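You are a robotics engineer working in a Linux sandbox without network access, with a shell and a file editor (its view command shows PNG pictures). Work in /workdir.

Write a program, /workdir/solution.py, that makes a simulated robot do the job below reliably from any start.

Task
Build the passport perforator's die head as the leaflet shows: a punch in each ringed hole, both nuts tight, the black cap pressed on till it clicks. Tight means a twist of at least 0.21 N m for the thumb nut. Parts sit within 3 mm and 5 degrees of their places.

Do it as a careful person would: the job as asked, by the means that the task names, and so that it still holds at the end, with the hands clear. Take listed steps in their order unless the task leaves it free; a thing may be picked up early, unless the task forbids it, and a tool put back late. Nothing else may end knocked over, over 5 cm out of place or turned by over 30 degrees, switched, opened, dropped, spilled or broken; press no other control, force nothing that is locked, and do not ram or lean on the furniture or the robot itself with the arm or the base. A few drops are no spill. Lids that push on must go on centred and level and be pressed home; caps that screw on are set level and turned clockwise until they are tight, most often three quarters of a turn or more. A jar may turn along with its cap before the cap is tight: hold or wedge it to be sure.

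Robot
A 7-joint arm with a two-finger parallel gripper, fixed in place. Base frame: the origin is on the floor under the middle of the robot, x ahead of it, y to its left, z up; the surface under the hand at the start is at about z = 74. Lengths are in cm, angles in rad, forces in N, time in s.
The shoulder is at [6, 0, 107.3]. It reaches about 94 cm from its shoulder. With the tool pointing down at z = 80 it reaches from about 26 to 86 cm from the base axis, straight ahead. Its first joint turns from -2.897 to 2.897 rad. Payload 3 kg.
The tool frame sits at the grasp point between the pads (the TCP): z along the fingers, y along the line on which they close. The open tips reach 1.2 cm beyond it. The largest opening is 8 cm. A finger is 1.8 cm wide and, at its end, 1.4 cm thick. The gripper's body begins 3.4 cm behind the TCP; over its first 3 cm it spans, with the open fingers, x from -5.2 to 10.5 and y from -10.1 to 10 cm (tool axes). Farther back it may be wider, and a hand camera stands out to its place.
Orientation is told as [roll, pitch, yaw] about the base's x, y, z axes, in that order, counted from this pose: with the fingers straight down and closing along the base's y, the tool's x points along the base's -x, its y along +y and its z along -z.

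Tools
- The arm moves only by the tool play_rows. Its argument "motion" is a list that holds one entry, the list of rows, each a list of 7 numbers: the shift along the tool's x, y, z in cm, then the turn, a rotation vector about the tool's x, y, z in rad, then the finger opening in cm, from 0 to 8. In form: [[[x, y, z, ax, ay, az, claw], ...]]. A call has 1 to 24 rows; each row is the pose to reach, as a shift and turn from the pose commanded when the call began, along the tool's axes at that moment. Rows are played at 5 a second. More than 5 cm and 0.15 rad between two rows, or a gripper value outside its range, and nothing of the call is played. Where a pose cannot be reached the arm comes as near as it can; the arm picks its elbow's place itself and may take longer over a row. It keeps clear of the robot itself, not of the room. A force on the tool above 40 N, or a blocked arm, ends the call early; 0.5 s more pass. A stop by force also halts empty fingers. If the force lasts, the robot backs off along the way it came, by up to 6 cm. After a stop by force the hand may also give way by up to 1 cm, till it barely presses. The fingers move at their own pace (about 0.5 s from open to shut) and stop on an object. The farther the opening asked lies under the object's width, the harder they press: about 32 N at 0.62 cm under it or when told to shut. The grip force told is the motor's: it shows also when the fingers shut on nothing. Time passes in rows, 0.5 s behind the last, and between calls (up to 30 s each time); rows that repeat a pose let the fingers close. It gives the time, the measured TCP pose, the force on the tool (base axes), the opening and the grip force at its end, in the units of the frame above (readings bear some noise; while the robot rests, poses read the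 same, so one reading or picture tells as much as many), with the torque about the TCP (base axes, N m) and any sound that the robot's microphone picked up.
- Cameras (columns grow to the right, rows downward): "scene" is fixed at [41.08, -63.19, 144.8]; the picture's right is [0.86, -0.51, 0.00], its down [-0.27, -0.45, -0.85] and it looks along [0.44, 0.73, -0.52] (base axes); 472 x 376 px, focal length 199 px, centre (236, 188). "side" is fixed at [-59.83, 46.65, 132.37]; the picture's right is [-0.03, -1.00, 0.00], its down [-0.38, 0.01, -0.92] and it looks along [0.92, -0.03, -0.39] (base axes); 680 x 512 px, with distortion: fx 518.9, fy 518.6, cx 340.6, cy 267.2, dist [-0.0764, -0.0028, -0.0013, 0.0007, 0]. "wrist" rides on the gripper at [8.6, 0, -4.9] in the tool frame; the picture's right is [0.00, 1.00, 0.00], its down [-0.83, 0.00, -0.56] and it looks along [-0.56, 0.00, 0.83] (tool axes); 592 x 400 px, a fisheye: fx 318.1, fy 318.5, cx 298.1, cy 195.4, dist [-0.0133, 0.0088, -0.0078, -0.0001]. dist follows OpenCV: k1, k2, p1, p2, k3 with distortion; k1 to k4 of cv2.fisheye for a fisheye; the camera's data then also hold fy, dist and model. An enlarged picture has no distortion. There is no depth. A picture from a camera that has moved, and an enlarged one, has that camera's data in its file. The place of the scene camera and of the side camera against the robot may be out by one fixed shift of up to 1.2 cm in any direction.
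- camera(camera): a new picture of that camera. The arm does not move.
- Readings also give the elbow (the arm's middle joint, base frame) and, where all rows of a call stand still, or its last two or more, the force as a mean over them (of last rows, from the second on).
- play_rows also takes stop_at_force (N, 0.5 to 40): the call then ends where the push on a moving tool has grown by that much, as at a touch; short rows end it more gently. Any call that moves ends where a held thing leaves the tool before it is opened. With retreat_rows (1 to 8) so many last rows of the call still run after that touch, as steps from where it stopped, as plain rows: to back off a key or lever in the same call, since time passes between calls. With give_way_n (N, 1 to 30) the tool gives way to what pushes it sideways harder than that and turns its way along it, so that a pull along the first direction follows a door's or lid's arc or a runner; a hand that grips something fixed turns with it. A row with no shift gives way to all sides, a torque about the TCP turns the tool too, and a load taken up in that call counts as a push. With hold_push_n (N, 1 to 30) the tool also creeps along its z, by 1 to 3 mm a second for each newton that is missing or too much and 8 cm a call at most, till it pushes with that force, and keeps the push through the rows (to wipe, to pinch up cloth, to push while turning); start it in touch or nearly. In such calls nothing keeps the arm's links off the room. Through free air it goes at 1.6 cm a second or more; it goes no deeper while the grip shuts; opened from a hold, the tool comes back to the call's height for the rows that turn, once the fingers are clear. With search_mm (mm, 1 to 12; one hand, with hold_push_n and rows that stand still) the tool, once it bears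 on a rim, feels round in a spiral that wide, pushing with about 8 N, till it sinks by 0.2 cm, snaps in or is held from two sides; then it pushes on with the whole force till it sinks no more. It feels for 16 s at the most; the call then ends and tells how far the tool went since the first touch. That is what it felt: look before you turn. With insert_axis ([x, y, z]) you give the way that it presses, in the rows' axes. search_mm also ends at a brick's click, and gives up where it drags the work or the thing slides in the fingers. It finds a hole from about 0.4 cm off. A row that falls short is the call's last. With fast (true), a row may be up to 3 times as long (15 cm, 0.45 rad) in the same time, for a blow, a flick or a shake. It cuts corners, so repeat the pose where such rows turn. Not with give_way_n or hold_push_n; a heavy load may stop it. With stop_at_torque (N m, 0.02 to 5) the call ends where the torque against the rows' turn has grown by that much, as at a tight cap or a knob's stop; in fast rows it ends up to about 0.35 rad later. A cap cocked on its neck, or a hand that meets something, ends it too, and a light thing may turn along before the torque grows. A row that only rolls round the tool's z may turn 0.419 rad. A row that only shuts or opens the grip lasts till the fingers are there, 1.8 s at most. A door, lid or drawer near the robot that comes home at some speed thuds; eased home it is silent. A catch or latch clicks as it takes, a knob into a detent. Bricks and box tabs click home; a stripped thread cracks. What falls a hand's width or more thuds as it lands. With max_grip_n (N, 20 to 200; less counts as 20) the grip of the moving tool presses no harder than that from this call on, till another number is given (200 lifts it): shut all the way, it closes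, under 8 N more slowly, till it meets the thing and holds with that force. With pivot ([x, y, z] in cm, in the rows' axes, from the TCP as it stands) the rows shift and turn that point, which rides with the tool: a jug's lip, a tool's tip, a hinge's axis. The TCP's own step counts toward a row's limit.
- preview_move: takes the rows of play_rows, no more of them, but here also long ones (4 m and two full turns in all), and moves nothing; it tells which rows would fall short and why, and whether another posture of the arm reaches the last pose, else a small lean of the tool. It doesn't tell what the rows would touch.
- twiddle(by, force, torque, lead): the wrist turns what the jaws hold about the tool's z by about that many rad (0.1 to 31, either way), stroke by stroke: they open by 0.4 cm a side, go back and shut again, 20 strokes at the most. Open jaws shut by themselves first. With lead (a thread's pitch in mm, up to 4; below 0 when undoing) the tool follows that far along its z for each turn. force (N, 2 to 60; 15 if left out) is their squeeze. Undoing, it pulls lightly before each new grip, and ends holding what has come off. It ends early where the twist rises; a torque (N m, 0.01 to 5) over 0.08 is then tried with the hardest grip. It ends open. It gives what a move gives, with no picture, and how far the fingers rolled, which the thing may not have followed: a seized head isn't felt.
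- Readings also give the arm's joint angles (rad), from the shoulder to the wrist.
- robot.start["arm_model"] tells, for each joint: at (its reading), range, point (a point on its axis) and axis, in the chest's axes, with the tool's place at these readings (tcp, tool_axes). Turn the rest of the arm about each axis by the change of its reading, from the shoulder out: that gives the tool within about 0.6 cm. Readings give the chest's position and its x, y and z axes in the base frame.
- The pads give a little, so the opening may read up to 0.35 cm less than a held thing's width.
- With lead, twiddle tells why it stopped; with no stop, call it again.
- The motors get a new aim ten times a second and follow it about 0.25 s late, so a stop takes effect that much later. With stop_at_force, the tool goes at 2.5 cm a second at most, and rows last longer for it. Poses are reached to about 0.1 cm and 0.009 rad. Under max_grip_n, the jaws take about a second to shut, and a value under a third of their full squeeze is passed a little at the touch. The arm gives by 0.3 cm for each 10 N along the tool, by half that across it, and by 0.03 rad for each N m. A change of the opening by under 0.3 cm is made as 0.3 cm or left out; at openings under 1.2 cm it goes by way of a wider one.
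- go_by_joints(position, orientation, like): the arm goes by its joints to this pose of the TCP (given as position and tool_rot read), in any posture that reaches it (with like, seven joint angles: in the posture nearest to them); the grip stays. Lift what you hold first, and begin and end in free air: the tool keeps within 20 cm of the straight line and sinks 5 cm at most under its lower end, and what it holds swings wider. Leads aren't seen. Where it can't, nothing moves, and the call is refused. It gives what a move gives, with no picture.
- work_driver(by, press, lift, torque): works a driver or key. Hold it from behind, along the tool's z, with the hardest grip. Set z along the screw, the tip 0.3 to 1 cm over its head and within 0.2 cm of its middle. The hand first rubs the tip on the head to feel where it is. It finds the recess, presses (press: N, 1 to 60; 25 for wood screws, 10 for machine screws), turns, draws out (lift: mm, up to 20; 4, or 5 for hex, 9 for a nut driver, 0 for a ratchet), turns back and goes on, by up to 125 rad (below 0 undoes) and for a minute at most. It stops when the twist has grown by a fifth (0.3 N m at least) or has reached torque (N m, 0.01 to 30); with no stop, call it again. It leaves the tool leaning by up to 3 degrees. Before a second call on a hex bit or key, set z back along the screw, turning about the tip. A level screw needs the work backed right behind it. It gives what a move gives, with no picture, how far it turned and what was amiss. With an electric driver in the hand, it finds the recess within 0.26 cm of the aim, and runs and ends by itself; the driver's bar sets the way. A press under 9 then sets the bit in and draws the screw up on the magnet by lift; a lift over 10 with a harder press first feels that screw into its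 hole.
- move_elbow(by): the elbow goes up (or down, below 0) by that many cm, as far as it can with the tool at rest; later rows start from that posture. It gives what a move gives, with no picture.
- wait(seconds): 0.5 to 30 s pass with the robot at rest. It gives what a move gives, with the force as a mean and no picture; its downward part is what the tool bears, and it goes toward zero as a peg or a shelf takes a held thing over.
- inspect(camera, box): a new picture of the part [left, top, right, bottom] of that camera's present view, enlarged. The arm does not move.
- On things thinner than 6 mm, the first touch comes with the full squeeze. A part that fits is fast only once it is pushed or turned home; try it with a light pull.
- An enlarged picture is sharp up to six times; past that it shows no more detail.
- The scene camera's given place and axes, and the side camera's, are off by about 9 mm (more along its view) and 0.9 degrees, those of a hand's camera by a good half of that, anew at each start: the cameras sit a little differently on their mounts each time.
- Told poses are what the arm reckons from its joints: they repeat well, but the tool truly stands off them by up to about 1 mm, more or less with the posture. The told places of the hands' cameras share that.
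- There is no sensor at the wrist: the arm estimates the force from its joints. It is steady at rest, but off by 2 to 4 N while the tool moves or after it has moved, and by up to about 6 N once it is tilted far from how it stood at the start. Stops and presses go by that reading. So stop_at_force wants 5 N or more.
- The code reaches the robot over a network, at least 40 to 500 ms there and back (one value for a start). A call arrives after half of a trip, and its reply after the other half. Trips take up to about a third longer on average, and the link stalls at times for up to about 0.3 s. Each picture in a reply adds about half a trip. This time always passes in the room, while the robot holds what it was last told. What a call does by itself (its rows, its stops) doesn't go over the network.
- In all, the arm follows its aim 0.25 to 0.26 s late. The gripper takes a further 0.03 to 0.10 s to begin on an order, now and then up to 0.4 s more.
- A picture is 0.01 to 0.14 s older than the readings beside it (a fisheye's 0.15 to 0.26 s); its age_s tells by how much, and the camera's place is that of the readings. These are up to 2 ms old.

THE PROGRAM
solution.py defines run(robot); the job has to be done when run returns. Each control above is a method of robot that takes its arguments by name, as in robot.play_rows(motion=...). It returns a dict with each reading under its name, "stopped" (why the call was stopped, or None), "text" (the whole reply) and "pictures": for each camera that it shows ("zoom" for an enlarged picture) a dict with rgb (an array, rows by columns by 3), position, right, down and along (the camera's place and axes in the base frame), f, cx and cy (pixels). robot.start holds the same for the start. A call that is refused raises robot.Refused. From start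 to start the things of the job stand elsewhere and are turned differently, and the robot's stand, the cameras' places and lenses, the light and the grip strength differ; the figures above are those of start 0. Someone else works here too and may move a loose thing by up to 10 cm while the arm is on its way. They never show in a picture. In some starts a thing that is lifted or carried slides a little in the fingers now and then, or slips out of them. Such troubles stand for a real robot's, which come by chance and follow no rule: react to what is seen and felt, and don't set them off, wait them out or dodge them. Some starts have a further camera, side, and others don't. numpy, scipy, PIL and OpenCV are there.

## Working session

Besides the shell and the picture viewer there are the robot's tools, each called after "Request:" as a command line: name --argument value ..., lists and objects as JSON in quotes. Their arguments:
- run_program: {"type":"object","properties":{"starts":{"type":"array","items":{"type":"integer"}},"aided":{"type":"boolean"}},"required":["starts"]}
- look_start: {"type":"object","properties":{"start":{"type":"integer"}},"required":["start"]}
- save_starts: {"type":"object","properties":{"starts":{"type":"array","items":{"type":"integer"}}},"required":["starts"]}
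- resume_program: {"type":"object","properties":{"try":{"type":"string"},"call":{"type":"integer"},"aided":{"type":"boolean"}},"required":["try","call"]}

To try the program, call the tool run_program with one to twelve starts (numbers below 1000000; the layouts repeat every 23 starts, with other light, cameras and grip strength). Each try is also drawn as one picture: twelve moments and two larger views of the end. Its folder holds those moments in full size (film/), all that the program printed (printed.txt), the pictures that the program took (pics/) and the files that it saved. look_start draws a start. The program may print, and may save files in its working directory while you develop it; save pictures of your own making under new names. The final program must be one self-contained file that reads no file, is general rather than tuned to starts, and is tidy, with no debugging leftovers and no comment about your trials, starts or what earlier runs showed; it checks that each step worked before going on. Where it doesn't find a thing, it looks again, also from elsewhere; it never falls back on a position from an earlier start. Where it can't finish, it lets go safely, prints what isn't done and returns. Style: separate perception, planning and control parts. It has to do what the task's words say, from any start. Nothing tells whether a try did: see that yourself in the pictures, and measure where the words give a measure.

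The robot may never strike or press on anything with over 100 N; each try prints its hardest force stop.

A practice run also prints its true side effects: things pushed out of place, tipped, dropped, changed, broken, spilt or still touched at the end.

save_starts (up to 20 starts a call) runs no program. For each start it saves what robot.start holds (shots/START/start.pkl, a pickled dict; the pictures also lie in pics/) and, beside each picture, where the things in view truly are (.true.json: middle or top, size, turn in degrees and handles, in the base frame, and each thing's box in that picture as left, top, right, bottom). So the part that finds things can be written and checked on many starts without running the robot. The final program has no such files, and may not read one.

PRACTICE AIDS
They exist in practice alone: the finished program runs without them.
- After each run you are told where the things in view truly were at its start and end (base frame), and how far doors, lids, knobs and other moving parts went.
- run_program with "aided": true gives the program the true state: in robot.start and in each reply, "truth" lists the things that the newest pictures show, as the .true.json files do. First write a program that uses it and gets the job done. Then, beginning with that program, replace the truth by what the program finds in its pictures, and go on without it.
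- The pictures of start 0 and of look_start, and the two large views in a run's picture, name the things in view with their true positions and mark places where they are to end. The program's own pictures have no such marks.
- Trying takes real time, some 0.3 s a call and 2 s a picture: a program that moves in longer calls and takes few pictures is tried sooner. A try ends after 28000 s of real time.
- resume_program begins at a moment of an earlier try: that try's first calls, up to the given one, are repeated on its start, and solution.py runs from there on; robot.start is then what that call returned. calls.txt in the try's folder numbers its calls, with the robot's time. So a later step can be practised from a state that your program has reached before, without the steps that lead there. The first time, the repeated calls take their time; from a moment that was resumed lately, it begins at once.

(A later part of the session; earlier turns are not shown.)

```bash
cd /workdir && cat src/45_scene.py src/50_kinematics.py
```

```text
def find_leaflet(spots, views):
    """The leaflet, from the spots of its print, which lie in one leaning plane; or None."""
    spots = spots[(spots[:, 2] > TABLE + 2) & (spots[:, 2] < TABLE + 27) & (np.hypot(*spots[:, :2].T) < 135)]
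    setback = (spots[:, 2] - TABLE) * np.tan(LEAFLET_LEAN)
    on_face, facing = np.zeros(len(spots), bool), 0.0
    for yaw in np.arange(0, 2 * np.pi, 0.01):
        depths = spots @ turn(yaw * UP)[:, 1] - setback
        close = abs(depths[:, None] - depths[::3]) < 0.5
        if close.size and close.sum(0).max() > on_face.sum():
            on_face, facing = close[:, close.sum(0).argmax()], yaw
    if on_face.sum() < 15:
        return None
    axes = turn(facing * UP)
    along, depths, _ = (spots[on_face] @ axes).T
    origin = axes @ (np.mean(np.percentile(along, (2, 98))), np.median(depths - setback[on_face]), TABLE)
    rough = Pose(origin, axes @ turn((-LEAFLET_LEAN, 0, 0)))
    return Thing(LEAFLET, Matcher(LEAFLET, views, axes=axes).fit(rough, (2.0, 0.3, 0, 0, 0, 0.015))[0])


RESTING_TILTS = {SPRING: [np.pi / 2], PUNCH: [np.pi / 2 - 0.12], NUT: [np.pi / 2, np.pi], CAP: [np.pi / 2, np.pi]}
PROPPED = np.array([0.25, 0.25, 0.25, 0.16, 0.16, 0.1])
LEAST_RATING = 0.27


def resting(shape, tilt, yaw):
    """The pose of a shape tipped over by the tilt, with its middle over the origin and its lowest point level with it."""
    axes = turn(yaw * UP) @ turn((0, tilt, 0))
    x, y, _ = axes[:, 2] * shape.height / 2
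    return Pose((-x, -y, -(shape.cloud @ axes[2]).min()), axes)


def postures(shape, fallen):
    """The ways a shape may stand about or have fallen, each with the edges that then show from above."""
    if not shape.round:
        heights = (0, 0.8, 1.4) if shape in PLATES else (0,)
        return [(Pose.level(0, 0, z, yaw), shape.top) for yaw in np.arange(0, np.pi, np.pi / 45) for z in heights]
    if not fallen:
        return [(Pose(), shape.top)]
    poses = [resting(shape, tilt, yaw) for tilt in RESTING_TILTS[shape] for yaw in np.arange(24 if tilt < 2 else 1) * np.pi / 12]
    return [(pose, [shape.outline(pose.inverse()(100 * UP))]) for pose in poses]


def usual_doubt(shape, pose):
    """How a thing of this shape may be off a rough pose in which it rests."""
    if shape in PLATES:
        return np.array([0.4, 0.4, 0.5, 0.12, 0.12, 0.05])
    if not shape.round:
        return np.array([0.3, 0.3, 0, 0, 0, 0.03])
    flat = min(abs(pose.tilt - tilt) for tilt in [0, *RESTING_TILTS[shape]]) < 1e-3
    return np.array([0.15, 0.15, 0, 0, 0, 0.1 * (abs(pose.R[2, 2]) < 0.98)]) if flat else PROPPED / 2


def best_fit(matcher, rough, fallen):
    """The pose near a rough one that the views bear out best, and its rating; a fallen part may lie propped up."""
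    pose, support = matcher.fit(rough, usual_doubt(matcher.shape, rough))
    if fallen and support > 0.12:
        wider = PROPPED if matcher.shape.round else 1.8 * usual_doubt(matcher.shape, rough)
        propped, gain = matcher.fit(pose, wider)
        pose, support = (propped, gain - 0.06) if gain > support + 0.06 else (pose, support)
    return pose, support * (0.3 + 0.7 * matcher.paint(pose))


def overlap(thing, other):
    """Whether two things would have to share their space."""
    points = other.pose.inverse()(thing.cloud())
    inside = np.any([solid.distance(points) < 0.15 for solid in other.shape.solids], axis=0)
    return inside.mean() > 0.2 or np.linalg.norm(thing.middle - other.middle) < 0.9


class TableTop:
    """Where the table top is: what has its colour, and what that encloses."""

    def __init__(self, overview):
        like = (np.ptp(np.log((overview.colour + 8) / np.add(TABLE_COLOUR, 8)), axis=-1) < 0.16) & (overview.colour[..., 0] > 150)
        like = cv2.morphologyEx(like.astype(np.uint8), cv2.MORPH_OPEN, np.ones((21, 21), np.uint8))
        _, areas, sizes, _ = cv2.connectedComponentsWithStats(like)
        sizes = sizes[1:, cv2.CC_STAT_AREA]
        rows, columns = np.nonzero(np.isin(areas, 1 + np.flatnonzero(sizes > 0.08 * sizes.max())))
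        hull = ConvexHull(overview.origin + np.c_[columns, rows] * overview.CELL)
        self.outline, self.low, self.high = hull.equations, hull.min_bound - 4, hull.max_bound + 4

    def inset(self, points):
        """How far the outermost of the points is inside the table's edge."""
        return -(points[..., :2] @ self.outline[:, :2].T + self.outline[:, 2]).max()


class Scene:
    """The things on the table as last seen; the stack is the shoe and the parts seated on it."""

    SEARCH_ORDER = (SHOE, BLOCK, HOLDER, BACKING_PLATE, DIE_PLATE, SPRING, CAP, REST, NUT, PUNCH)

    def __init__(self):
        self.things, self.seated, self.held, self.table = [], [], [], None

    def all(self, shape):
        return [thing for thing in self.things if thing.shape is shape]

    def loose(self, shape):
        return [thing for thing in self.all(shape) if thing not in self.seated]

    def others(self, *things):
        return [thing for thing in self.things if thing not in things]

    def lacking(self, shape):
        return shape.count - sum(thing.shape is shape for thing in self.things + self.held)

    def missing(self):
        return [shape for shape in self.SEARCH_ORDER if self.lacking(shape)]

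    def parts_missing(self):
        return [shape for shape in self.missing() if shape not in (BLOCK, REST)]

    def forget(self, thing):
        self.things = self.others(thing)

    def take(self, thing):
        self.things, self.held = self.others(thing), [thing]

    def put(self, thing):
        self.things, self.held = self.things + [thing], []

    def survey(self, views, low, high):
        """Calibrates the camera on views of the whole table and finds the things in them."""
        mount, self.things = views[0].mount, []
        spots = calibrate(mount, views)
        mount.balance = mount.balance * TABLE_COLOUR / Overview(views[::3], low, high).table_colour()
        self.table = TableTop(Overview(views, low, high))
        low, high = self.table.low, self.table.high
        self.search(views, [Overview(views, low, high)], (SHOE, BLOCK, SPRING, CAP))
        if self.things:
            adjust(mount, views, self.things, np.array([0.3, 0.3, 0.3, 0.005, 0.005, 0.005]))
        self.things += filter(None, [find_leaflet(spots, views)])
        overview = Overview(views, low, high, self.all(LEAFLET))
        self.search(views, [overview], self.missing())
        if self.parts_missing():
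            self.search(views, [overview, *self.perches(views)], self.parts_missing(), fallen=True)

    def search(self, views, overviews, shapes, fallen=False):
        """Adds the missing things of these shapes, as far as the views bear them out."""
        for shape in shapes:
            count = self.lacking(shape)
            loose = fallen and shape in PLATES + SMALL_PARTS
            roughs = [pose for overview in overviews[:None if loose else 1] for lying in {False, loose and shape.round}
                      for pose in overview.candidates(shape, postures(shape, lying), count + 4, self.things, self.table)]
            matcher = Matcher(shape, views, self.things)
            for pose, rating in sorted((best_fit(matcher, pose, loose) for pose in roughs), key=lambda fit: -fit[1]):
                thing = Thing(shape, pose)
                if rating > LEAST_RATING and self.lacking(shape) and not any(overlap(thing, other) for other in self.things):
                    self.things = self.things + [thing]

    def perches(self, views):
        """Overviews of the faces in sight on which a part may have landed."""
        tops = [thing for thing in self.things if not thing.shape.round and thing.shape is not LEAFLET and self.in_sight(thing, views, 0.2)]
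        floors = [(thing, thing.pose(UP * thing.shape.solids[0].high[2])[2]) for thing in tops]
        floors += [(thing, floor + 1.0) for thing, floor in floors if thing.shape is HOLDER and thing in self.seated]
        return [Overview(views, thing.cloud().min(0)[:2] - 4, thing.cloud().max(0)[:2] + 4, floor=floor) for thing, floor in floors]

    def revise(self, views, centre, radius):
        """Checks the things round a place against new views, and looks there for those that are missing."""
        middle = np.clip(centre[:2], self.table.low, self.table.high)
        low, high = np.maximum(middle - radius - 14, self.table.low), np.minimum(middle + radius + 14, self.table.high)
        if np.linalg.norm((self.stack()[0].pose.p - centre)[:2]) < radius + 5 and not self.track_stack(views):
            self.find_stack(views, low, high)
        for thing in self.near(centre, radius):
            if self.in_sight(thing, views) and not self.track(thing, views, usual_doubt(thing.shape, thing.pose) / 2):
                self.forget(thing)
        if self.missing():
            self.search(views, [Overview(views, low, high, self.all(LEAFLET)), *self.perches(views)], self.missing(), fallen=True)

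    def find_stack(self, views, low, high):
        """Looks for a stack that was moved, by its uppermost plate."""
        top = [thing for thing in self.stack() if not thing.shape.round][-1]
        others = self.others(*self.stack())
        overview = Overview(views, low, high, self.all(LEAFLET), top.pose.p[2])
        below = top.pose.inverse() @ self.stack()[0].pose
        roughs = [Pose((*pose.p[:2], top.pose.p[2]), pose.R) @ Pose.level(0, 0, 0, yaw) @ below for yaw in (0, np.pi)
                  for pose in overview.candidates(top.shape, postures(top.shape, False), 4, others, self.table)]
        matcher = Matcher(Group(self.stack()), views, others)
        for pose, rating in sorted((matcher.fit(rough, usual_doubt(SHOE, rough)) for rough in roughs), key=lambda fit: fit[1]):
            if rating > LEAST_RATING:
                self.move_stack(self.stack()[0], pose)

    def near(self, centre, radius):
        """The things round a place that stand by themselves."""
        return [thing for thing in self.others(*self.stack()) if thing.shape is not LEAFLET
                and np.linalg.norm((thing.middle - centre)[:2]) < radius + thing.shape.radius / 2]

    def in_sight(self, thing, views, share=0.55):
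        return any(s.share > share for s in Matcher(thing.shape, views, self.others(thing)).sightings(thing.pose))

    def still_there(self, thing, views):
        """Whether the views show a thing near its place, which is left as it is."""
        return Matcher(thing.shape, views, self.others(thing)).fit(thing.pose, usual_doubt(thing.shape, thing.pose) / 2)[1] > 0.15

    def locate(self, thing, views, doubt):
        """Where the views show a thing; None if they don't show it near its place."""
        pose, rating = Matcher(thing.shape, views, self.others(thing)).fit(thing.pose, doubt)
        return pose if rating > LEAST_RATING else None

    def track(self, thing, views, doubt):
        """Sets a thing to where the views show it; False if they don't."""
        pose = self.locate(thing, views, doubt)
        thing.pose = pose or thing.pose
        return pose is not None

    def stack(self):
        return self.all(SHOE) + self.seated

    def move_stack(self, base, pose):
        """Sets one part of the stack to a pose and takes the rest along."""
        shift = pose @ base.pose.inverse()
        for thing in self.stack():
            thing.pose = (shift @ thing.pose).squared()

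    def track_stack(self, views, base=None):
        """Sets the stack to where the views show it, and then more closely by one of its parts."""
        shoe = self.stack()[0]
        level = Pose.level(*shoe.pose.p[:2], TABLE, shoe.pose.yaw)
        matcher = Matcher(Group(self.stack()), views, self.others(*self.stack()))
        pose, rating = matcher.fit(level, (0.2, 0.2, 0.07, 0.002, 0.002, 0.015))
        if rating < LEAST_RATING:
            return False
        self.move_stack(shoe, pose)
        if base:
            matcher = Matcher(base.shape, views, self.others(base))
            self.move_stack(base, matcher.refine(base.pose, (0.04, 0.04, 0.03, 0.001, 0.001, 0.003), (0.08, 0.04)))
        return True
# =====================================================================================
# Planning
# =====================================================================================


class Kinematics:
    """What the arm can reach, and paths that keep its last joint in range."""

    ELBOW_BEND = 0.62
    JOINT_MARGIN = 0.12

    def __init__(self, start):
        model = start["arm_model"]
        chest = Pose(start["chest position"], np.array(start["chest axes"]).T)
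        self.zero = np.array(model["at"])
        self.points = chest(model["point"])
        self.axes = unit(np.array(model["axis"]) @ chest.R.T)
        tool_axes = Rotation.from_matrix(np.array(model["tool_axes"]).T).as_matrix()
        self.tool = chest @ Pose(model["tcp"], tool_axes)
        self.low, self.high = np.array(model["range"]).T + [[self.JOINT_MARGIN], [-self.JOINT_MARGIN]]
        self.low[3] = self.ELBOW_BEND
        self.mid_spin = (self.low[6] + self.high[6]) / 2

    def forward(self, joints):
        """The tool's pose, and each joint's place and axis."""
        R, shift = np.eye(3), np.zeros(3)
        points, axes = [], []
        for point, axis, angle in zip(self.points, self.axes, joints - self.zero):
            points.append(R @ point + shift)
            axes.append(R @ axis)
            R = R @ turn(axis * angle)
            shift = points[-1] - R @ point
        return Pose(shift, R) @ self.tool, np.array(points), np.array(axes)

    def solve(self, pose):
        """Joint angles that reach the pose with the elbow up, or None."""
        radius, bearing, _, spin = self.polar(pose)[:4]
        joints = np.clip([bearing, radius / 50 - 0.8, 0, 3.6 - radius / 32, 0, 1.1, spin], self.low, self.high)
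        ease = np.array([1, 1, 0.1, 1, 1, 1, 1])
        for _ in range(40):
            tool, points, axes = self.forward(joints)
            error = np.r_[(pose.p - tool.p) / 30, cv2.Rodrigues(pose.R @ tool.R.T)[0].ravel()]
            if np.linalg.norm(error) < 1e-3:
                return joints if abs(joints[2]) < 0.9 else None
            jacobian = np.vstack([np.cross(axes, tool.p - points).T / 30, axes.T])
            free = ease.copy()
            for _ in range(2):
                weighted = jacobian * free
                step = weighted.T @ np.linalg.solve(weighted @ jacobian.T + 1e-3 * np.eye(6), error)
                free[((joints <= self.low) & (step < 0)) | ((joints >= self.high) & (step > 0))] = 0
            if np.abs(step).max() < 2e-4:
                break
            joints = np.clip(joints + step * min(1, 0.4 / np.abs(step).max()), self.low, self.high)
        return None

    def bearing(self, point):
        return np.arctan2(point[1] - self.points[0, 1], point[0] - self.points[0, 0])

    def spin(self, pose):
        """About the last joint's angle."""
        return wrap(self.bearing(pose.p) - hand_yaw(pose.R), self.mid_spin)

    def polar(self, pose):
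        """Radius, bearing, height, spin, pitch and roll."""
        radius = np.linalg.norm(pose.p[:2] - self.points[0, :2])
        return np.array([radius, self.bearing(pose.p), pose.p[2], self.spin(pose), *hand_angles(pose.R)[1:]])

    def from_polar(self, radius, bearing, height, spin, pitch=0.0, roll=0.0):
        x, y = self.points[0, :2] + radius * np.array([np.cos(bearing), np.sin(bearing)])
        return Pose((x, y, height), hand_axes(bearing - spin, pitch, roll))

    def sweep(self, start, end):
        """Poses from start (left out) to end, swinging round the shoulder."""
        a, b = self.polar(start), self.polar(end)
        length = np.linalg.norm((b - a)[:3] * [1, max(a[0], b[0]), 1])
        angle = abs((b - a)[1] - (b - a)[3]) + np.linalg.norm((b - a)[4:])
        count = int(max(length / 4.0, angle / 0.135)) + 1
        return [self.from_polar(*(a + (b - a) * k / count)) for k in range(1, count + 1)]


def straight(start, end, step=2.5):
    """Poses from start (left out) to end on a line, at most a step apart."""
    count = int(max(start.distance(end) / step, start.angle(end) / 0.135)) + 1
    return [start.toward(end, k / count) for k in range(1, count + 1)]
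```

```bash
cd /workdir && cat src/55_plan.py src/60_arm.py
```

```text
@dataclass(eq=False)
class Seat:
    """Where a part goes on its base, how far over that it begins to engage and from how high it may drop home."""
    shape: Shape
    base: Shape
    place: tuple
    entry: float
    drop: float

    def pose(self, base):
        return base.pose @ Pose(self.place)

    def holds(self, thing, base):
        """Whether a part of the right shape sits here."""
        return thing.shape is self.shape and any(
            np.linalg.norm((thing.pose.p - pose.p) * [1, 1, 0.6]) < 0.3 and thing.pose.angle(pose) < 0.15
            for pose in alike(self.pose(base), self.shape))


ASSEMBLY = [[Seat(DIE_PLATE, SHOE, (0, 0, 1.8), 7.2, 0.9)],
            [Seat(SPRING, SHOE, (x, 0, 2.4), 6.6, 2.4) for x in POSTS],
            [Seat(HOLDER, SHOE, (0, 0, 4.9), 4.1, 0.6)],
            [Seat(PUNCH, HOLDER, (x, y, -1.8), 2.8, 1.5) for x, y in RINGED_HOLES],
            [Seat(BACKING_PLATE, SHOE, (0, 0, 6.9), 2.1, 0.15)],
            [Seat(NUT, SHOE, (x, 0, 8.25), 0.75, 0.0) for x in POSTS],
            [Seat(CAP, BACKING_PLATE, (0, 0, 0.7), 1.0, 0.0)]]
ROUND_GRIPS = {SPRING: [(1.9, 2.0), (0.6, 2.0)], PUNCH: [(3.3, 1.3)], NUT: [(1.05, 2.8)], CAP: [(1.05, 2.8)],
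               BACKING_PLATE: [(1.15, 1.6)]}
REVERSIBLE = (SPRING, DIE_PLATE)
FINGER_ROOM = 1.0
LEAST_DOWN = 0.3


@dataclass
class Grasp:
    """A hand pose at a part, and the part's width there."""
    tool: Pose
    width: float


@dataclass
class Load:
    """A part in the hand; the grip is its pose in the tool's frame."""
    thing: Thing
    grip: Pose
    width: float


@dataclass
class Placing:
    """A pose for the load, and how far over it the fingers have to let go."""
    goal: Pose
    drop: float


def cheapest(options, further_cost):
    """Of (cost, option) pairs, the best with the further cost added, and its whole cost."""
    best, least = None, np.inf
    for cost, option in sorted(options, key=lambda pair: pair[0]):
        if cost >= least - 0.15:
            break
        cost += further_cost(option)
        if cost < least:
            best, least = option, cost
    return best, least


def alike(pose, shape, turns=36):
    """The poses in which a part looks the same as in this one."""
    sides = [pose] + [pose @ Pose(shape.height * UP, turn((np.pi, 0, 0)))] * (shape in REVERSIBLE)
    yaws = np.linspace(0, 2 * np.pi, turns if shape.round else 2, endpoint=False)
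    return [side @ Pose.level(0, 0, 0, yaw) for side in sides for yaw in yaws]


def slant_cost(axes):
    """A cost for a hand that doesn't point down, the more so with the camera low."""
    if axes[2, 2] > -LEAST_DOWN or axes[2, 0] < -0.65:
        return np.inf
    return np.arccos(min(1, -axes[2, 2])) * 2.2 + 1.2 * max(0, -axes[2, 0]) + 2 * abs(axes[2, 1])


def round_grasps(thing):
    """Grasps across a round part or shank, with their costs."""
    first = np.arctan2(thing.pose.R[2, 1], thing.pose.R[2, 0])
    standing = abs(thing.pose.R[2, 2]) > 0.9
    rolls = (0, -0.15, 0.15) if standing and thing.shape in (SPRING, NUT, CAP) else (0,)
    for yaw, pitch, roll in itertools.product(first + np.arange(24) * np.pi / 12, np.arange(48) * np.pi / 24, rolls):
        axes = hand_axes(yaw, pitch, roll)
        world = thing.pose.R @ axes
        if slant_cost(world) == np.inf or abs(world[2, 1]) > 0.45:
            continue
        asides = (0, 0.45 * np.sign(world[2, 0])) if abs(world[2, 0]) > 0.2 else (0,)
        for (height, width), depth, aside in itertools.product(ROUND_GRIPS[thing.shape], (0.4, 0.6, 0.8, 1.05), asides):
            cost = slant_cost(world) + 8 * abs(roll) + depth + 2 * abs(aside)
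            yield cost, Grasp(thing.pose @ Pose(height * UP - axes @ (-aside, 0, depth), axes), width)


def end_grasps(thing):
    """Grasps from end to end of a small part that lies on its side, with their costs."""
    along = thing.pose.R[:, 2]
    if abs(along[2]) < 0.4:
        for end, pitch, depth in itertools.product((-1, 1), np.arange(-0.6, 0.61, 0.15), (0.2, 0.45, 0.7, 0.95)):
            axes = hand_axes(np.arctan2(along[1], along[0]) + end * np.pi / 2, pitch)
            yield slant_cost(axes) + depth + 3, Grasp(Pose(thing.middle - depth * axes[:, 2], axes), thing.shape.height)


def flat_grasps(thing):
    """Grasps across a plate's width, with their costs; the hand may be more upright than the plate."""
    thickness = thing.shape.solids[0].high[2]
    slant = np.arcsin(thing.pose.R[2, 1])
    rolls = np.linspace(0, -slant, int(abs(slant) / 0.045) + 1)
    for end, pitch, roll in itertools.product((0, np.pi), np.arange(-0.75, 0.76, 0.15), rolls):
        axes = turn((roll, 0, 0)) @ hand_axes(end, pitch)
        tips = 1.2 * np.cos(pitch) + 0.9 * abs(np.sin(pitch)) - PLATE_WIDTH / 2 * abs(np.sin(roll))
        for along, bite in itertools.product(np.arange(-6.5, 6.6, 0.5), {thickness - 0.13, 0.47, 0.36, 0.27}):
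            cost = 1.5 * abs(pitch) + 4 * abs(roll) + 0.12 * along ** 2 + 0.6 / bite
            yield cost, Grasp(thing.pose @ Pose((along, 0, thickness - bite + tips), axes), PLATE_WIDTH)


def grasps(thing):
    families = [(round_grasps, thing.shape in ROUND_GRIPS), (end_grasps, thing.shape.round), (flat_grasps, not thing.shape.round)]
    return [option for family, fits in families if fits for option in family(thing)]


def squeezed(grip, shape):
    """The grip once the pads have squared and centred the part."""
    axis = grip.R[:, 2]
    squared = unit(axis * ([0, 1, 0] if abs(axis[1]) > 0.7 else [1, 0, 1]))
    grip = Pose(R=turn(np.cross(axis, squared))) @ grip
    return grip.shifted([0, -grip(UP * shape.height / 2)[1], 0])


def box_gaps(boxes, points):
    """The distance of each point (a column) from the nearest box."""
    squares = [(np.maximum(np.maximum(box.low[:, None] - points, points - box.high[:, None]), 0) ** 2).sum(0) for box in boxes]
    return np.sqrt(np.min(squares, axis=0))


class Planner:
    """Finds hand poses and paths that the arm reaches and that keep clear of the given things."""

    HOVER = 6.0
    BODY = [box.grown(0.25) for box in HAND_BOXES]
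    SHUT_FINGER = finger_boxes(0)[1::2]
    CORNERS = np.vstack([box.corners() for box in BODY])

    def __init__(self, kinematics, things, start):
        self.kinematics, self.start = kinematics, start
        clouds = [thing.pose(LEAFLET.bounds.grown(0.4).surface(1.2)) if thing.shape is LEAFLET else thing.cloud() for thing in things]
        self.points = np.ascontiguousarray(np.vstack(clouds).T)
        self.tree = cKDTree(self.points.T)

    def clearance(self, tool, gap, enough):
        """The least room between the hand and any thing, as far as it is less than enough."""
        x, y, z = local = tool.R.T @ (self.points - tool.p[:, None])
        np.abs(y, out=y)
        by_body = (z < enough - 3.1) & (y < enough + 10.7) & (x > -5.8 - enough) & (x < enough + 11.7)
        by_fingers = (z < enough + 1.2) & (y < enough + gap / 2 + 2.8) & (abs(x) < enough + 1.1)
        return min(box_gaps(self.BODY, local[:, by_body]).min(initial=enough),
                   box_gaps(self.SHUT_FINGER, local[:, by_fingers] - [[0], [gap / 2], [0]]).min(initial=enough))

    def load_clearance(self, tool, load, enough):
        local = (tool @ load.grip).inverse()(self.points.T)
        near = local[abs(local).max(1) < load.thing.shape.radius + load.thing.shape.height + enough]
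        return min(solid.distance(near).min(initial=enough) for solid in load.thing.shape.solids)

    def room(self, tool, gap, load, enough=2.2):
        """The least room round the hand and its load, if it has one."""
        return min(self.clearance(tool, gap, enough), self.load_clearance(tool, load, enough) if load else enough)

    def height(self, tool, gap, load=None):
        """How far the hand, with its load if given, is over the table."""
        x, y, z = abs(tool.R[2])
        lowest = min((self.CORNERS @ tool.R[2]).min(), -0.9 * x - (gap / 2 + 1.45) * y - 1.2 * z)
        if load:
            lowest = min(lowest, (load.grip(load.thing.shape.cloud) @ tool.R[2]).min())
        return tool.p[2] + lowest - TABLE

    def strain(self, tool):
        """A cost for the arm's posture; infinite where it doesn't reach or the forearm comes near anything."""
        joints = self.kinematics.solve(tool)
        if joints is None:
            return np.inf
        forearm = np.linspace(*self.kinematics.forward(joints)[1][[3, 5]], 6)
        if forearm[:, 2].min() < TABLE + 9 or self.tree.query(forearm, distance_upper_bound=7.8)[0].min() < np.inf:
            return np.inf
        return 0.8 * ramp(joints[3], 0.95, self.kinematics.ELBOW_BEND) + 0.5 * ramp(abs(joints[[2, 4]]).max(), 0.5, 2.0)

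    def travel(self, tool):
        return 0.06 * abs(self.kinematics.spin(tool) - self.kinematics.spin(self.start))

    def descent_cost(self, tool, gap, rise):
        """A cost for coming straight down to a pose; infinite where that can't be done."""
        height = self.height(tool, gap)
        if height < 0.04 or (room := self.clearance(tool, gap, 0.8)) < 0.06:
            return np.inf
        room = min(room, *(self.clearance(tool.raised(lift), gap, 0.8) for lift in (1.2, rise / 2, rise)))
        if room < 0.06 or (strain := self.strain(tool)) == np.inf:
            return np.inf
        return 0.25 / room - 0.25 / 0.8 + 2 * ramp(height, 0.11, 0.04) + strain + self.strain(tool.raised(rise)) / 2

    def grasp(self, thing, use_cost, failed=()):
        """The best grasp, or None, and its cost; use_cost rates a load for what follows, and failed hand poses count against it."""
        options = [(cost + self.travel(grasp.tool) + sum(grasp.tool.distance(pose) + 3 * grasp.tool.angle(pose) < 1.5 for pose in failed), grasp)
                   for cost, grasp in grasps(thing) if grasp.tool.R[2, 2] < -LEAST_DOWN]
        uses = {}

        def further_cost(grasp):
            grip = grasp.tool.inverse() @ thing.pose
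            gap = grasp.width + FINGER_ROOM
            kind = tuple(np.round([*grip.p, *grip.R[:, 2], 0 if thing.shape.round else grip.R[0, 0]], 2))
            if uses.get(kind) == np.inf or (cost := self.descent_cost(grasp.tool, gap, self.HOVER)) == np.inf:
                return np.inf
            if kind not in uses:
                fits = box_gaps(finger_boxes(gap)[:2] + self.BODY[:4], grip(thing.shape.cloud).T).min() > 0.12
                uses[kind] = use_cost(Load(thing, grip, grasp.width)) if fits else np.inf
            return cost + uses[kind]

        return cheapest(options, further_cost)

    def placing(self, load, goals, entry, most_drop):
        """The best way to bring the load straight down to one of the goals, or None, and its cost."""
        back = load.grip.inverse()
        costs = [(slant_cost(goal.R @ back.R) + self.travel(goal @ back), goal) for goal in goals]
        options = [(cost + 0.5 * drop, Placing(goal, drop)) for cost, goal in costs for drop in np.arange(0, most_drop + 0.01, 0.15)]
        return cheapest(options, lambda placing: self.descent_cost((placing.goal @ back).raised(placing.drop),
                                                                   load.width + FINGER_ROOM, entry - placing.drop + 2.5))

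    def stowings(self, load, spots):
        """Ways to set the load down on the spots, the most upright first: each with its tilt and the pose in which it then rests."""
        shape = load.thing.shape
        rests = [0] * (shape is not PUNCH) + RESTING_TILTS.get(shape, [])
        for rest, extra in itertools.product(rests, (0, 0.22) if shape.round else (0,)):
            for spot, yaw in itertools.product(spots, np.arange(8 if rest + extra else 1) * np.pi / 4):
                placing, _ = self.placing(load, alike(spot @ resting(shape, rest + extra, yaw), shape, 24), 3.5, 0.6)
                if placing:
                    yield rest + extra, placing, spot @ resting(shape, rest, yaw)

    def route(self, end, gap, load=None):
        """Poses from the start to the end, over or round everything; or None."""
        first, last = self.kinematics.polar(self.start), self.kinematics.polar(end)
        lowest = max(pose.p[2] + 5.0 - self.height(pose, gap, load) for pose in (self.start, end))
        level, widest = max(first[2], last[2], lowest), max(first[0], last[0])

        def passable(pose):
            needed = min(2.2, *(0.8 * end_room + 0.25 * pose.distance(near) for near, end_room in ends))
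            return self.room(pose, gap, load) >= needed and self.height(pose, gap, load) > 0.5

        ends = [(pose, min(self.room(pose, gap, load), 1.0) - 0.1) for pose in (self.start, end)]
        for rise, pull, righted in sorted(itertools.product((0, 2, 5, 9, 15, 24), (0, 6, 13, 21, 30), (0, 7)), key=sum):
            vias = [self.kinematics.from_polar(max(min(radius, widest - pull), 38 + righted), bearing, level + rise, spin, *slant[:0 if righted else 2])
                    for radius, bearing, _, spin, *slant in (first, last)]
            stops = [self.start, *vias, end]
            path = [pose for a, b in zip(stops, stops[1:]) for pose in self.kinematics.sweep(a, b) + [b]
                    if a.distance(b) + a.angle(b) > 0.01] or [end]
            if all(map(passable, path)) and all(self.strain(pose) < np.inf for pose in vias + path[1::3]):
                return path
        return None

    def headroom(self, joints, goal, gap, load):
        """How far the hand has to go up before the arm may change from one posture to another; None if that doesn't help."""
        path = [self.kinematics.forward(between)[0] for between in np.linspace(joints, goal, 8)]
        for lift in (0, 3, 6, 10, 15):
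            if all(self.room(pose.raised(lift), gap, load) > 1.8 and self.height(pose.raised(lift), gap, load) > 1.8 for pose in path):
                return lift
        return None

    def viewpoints(self, centre, distance, gap):
        """Hand poses from which the camera sees a place from several sides."""
        poses = []
        for spin, lean in ((-3.0, 0.15), (-1.5, 0.4), (0.0, 0.45), (1.4, 0.35)):
            axes = hand_axes(self.kinematics.bearing(centre) - spin, CAMERA_SLANT - lean)
            pose = Pose(centre - axes @ (CAMERA_PLACE + distance * CAMERA_AHEAD), axes)
            inward = unit((self.kinematics.points[0] - centre) * [1, 1, 0])
            nearby = (pose.shifted(inward * pull + UP * rise) for pull, rise in ((0, 0), (-8, 0), (7, 3), (14, 6), (21, 9)))
            poses += itertools.islice((p for p in nearby if self.strain(p) < 0.8 and self.clearance(p, gap, 2.0) > 1.9), 1)
        return poses if self.kinematics.spin(self.start) < -0.8 else poses[::-1]

    def free_spots(self, shape, table, near):
        """Level poses on the table with room round them for a part and the fingers, the handiest first."""
        outline = shape.bounds.grown(2.5).surface(1.5)
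        outline = outline[outline[:, 2] == outline[:, 2].min()]
        taken = cKDTree(self.points[:2].T)
        bearings = self.kinematics.bearing(near) + np.arange(-1.2, 1.21, 0.06)
        yaws = (0,) if shape.round else np.arange(4) * np.pi / 4
        spots = [Pose.level(*self.kinematics.from_polar(radius, bearing, 0, 0).p[:2], TABLE, bearing + yaw)
                 for radius in range(42, 75, 4) for bearing in bearings for yaw in yaws]
        spots.sort(key=lambda spot: np.linalg.norm(spot.p - near))
        return (spot for spot in spots if table.inset(spot(outline)) > 0 and taken.query(spot(outline)[:, :2])[0].min() > 1.2)
# =====================================================================================
# Control
# =====================================================================================


class Mishap(Exception):
    """A step didn't work; it may be tried again after a look round the place, if one is given."""

    def __init__(self, reason, place=None):
        super().__init__(reason)
        self.place = place


class Arm:
    """Moves the hand through poses given in the base frame."""

    ROWS_PER_CALL = 24

    def __init__(self, robot):
        self.robot, self.claw, self.sounds, self.load = robot, 8.0, [], None
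        self.read(robot.start)
        self.aim = self.pose

    def read(self, reply):
        self.pose = Pose(reply["position"], Rotation.from_euler("xyz", reply["tool_rot"]).as_matrix() @ FINGERS_DOWN)
        self.gap, self.joints, self.stopped = reply["finger_gap"], reply["joint angles"], reply.get("stopped")
        self.short = "out of reach" in reply.get("text", "")
        self.sounds += [line for line in reply.get("text", "").splitlines() if line.startswith("heard")]

    def lost_load(self):
        return self.load is not None and (self.gap < self.load.width - 0.6 or "left the tool" in (self.stopped or ""))

    def play(self, path, claw=None, **options):
        """Goes through the poses; False if the arm was stopped or fell short."""
        self.claw = self.claw if claw is None else claw
        for first in range(0, len(path), self.ROWS_PER_CALL):
            poses = path[first:first + self.ROWS_PER_CALL]
            steps = [self.aim.inverse() @ pose for pose in poses]
            rows = [np.r_[step.p, turn_vector(step.R), self.claw].tolist() for step in steps]
            self.read(self.robot.play_rows(motion=[rows], **options))
            if self.stopped or self.short:
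                self.aim = self.pose
                if self.lost_load():
                    raise Mishap(f"the {self.load.thing.shape.name} slipped out of the fingers")
                return False
            self.aim = poses[-1]
        self.aim = self.aim.toward(self.pose, 0.5)
        return True

    def swing(self, pose, joints):
        """Goes by the joints to a pose in free air, in the given posture; False if there is no way."""
        angles = Rotation.from_matrix(pose.R @ FINGERS_DOWN).as_euler("xyz")
        try:
            self.read(self.robot.go_by_joints(position=pose.p.tolist(), orientation=angles.tolist(), like=joints.tolist()))
        except self.robot.Refused:
            return False
        self.aim = self.pose
        if self.stopped:
            raise Mishap(f"the arm was stopped ({self.stopped})")
        return True

    def move(self, pose, claw=None):
        """Goes straight to a pose in free air and comes to rest there."""
        if not self.play(straight(self.aim, pose) + [pose], claw):
            raise Mishap(f"the arm was stopped ({self.stopped or 'out of reach'})")

    def feel(self, pose, step=0.4, force=7.0):
        """Goes straight toward a pose, slowly at last, till it is there or touches something; tells how far short it is."""
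        near = pose.toward(self.aim, min(1, 0.45 / (pose.distance(self.aim) + 1e-6)))
        self.play(straight(self.aim, near, step) + straight(near, pose, min(step, 0.12)), stop_at_force=force)
        return self.pose.distance(pose)

    def descend(self, pose, step=0.4):
        """Feels down to a pose; False if something is in the way. As the force reading wavers, a touch has to come twice."""
        if self.feel(pose, step) < 0.3:
            return True
        self.move(self.aim.raised(0.4))
        return self.feel(pose, step) < 0.3

    def line_up(self, pose):
        """Comes down the last bit to a pose, as exactly as the joints allow."""
        self.move(pose.raised(0.5))
        for height in (0.25, 0.1, 0.0):
            if height < 0.25 and np.linalg.norm((self.pose.p - pose.p)[:2]) < 0.04 and self.pose.angle(pose) < 0.007:
                break
            self.move(pose.raised(height))

    def wiggle(self):
        """Circles ever wider under a light push, to slip off a rim."""
        start = self.aim
        shares = np.linspace(0, 1, 21)[1:]
        path = [start.nudged(np.array([0.18 * s * np.cos(16 * s), 0.18 * s * np.sin(16 * s), -0.15, 0, 0, 0.01 * np.sin(25 * s)]))
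                for s in shares]
        self.play(path + [start.raised(-0.15)], stop_at_force=25)

    def set_fingers(self, claw):
        self.play([self.aim], claw)

    def twiddle(self, **options):
        self.read(self.robot.twiddle(**options))
        self.aim, self.claw = self.pose, self.gap


class Eye:
    """Takes views with the wrist camera."""

    def __init__(self, robot, arm):
        self.robot, self.arm = robot, arm
        self.mount = Mount(arm.pose, robot.camera(camera="wrist")["pictures"]["wrist"])

    def situation(self):
        return self.arm.pose, self.arm.gap, self.mount, self.arm.load

    def view(self):
        return View(self.robot.camera(camera="wrist")["pictures"]["wrist"], *self.situation())

    def close_up(self, centre, radius):
        """An enlarged view of a place."""
        lens = self.mount.lens
        local = (self.arm.pose @ self.mount.pose).inverse()(centre)
        half = np.clip(radius / np.linalg.norm(local) * lens.focal[0], 50, 190)
        middle = np.clip(lens.pixels(local), half, lens.size - half)
        box = [int(side) for side in (*(middle - half), *(middle + half))]
        picture = self.robot.inspect(camera="wrist", box=box)["pictures"]["zoom"]
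        return View(picture, *self.situation())
```

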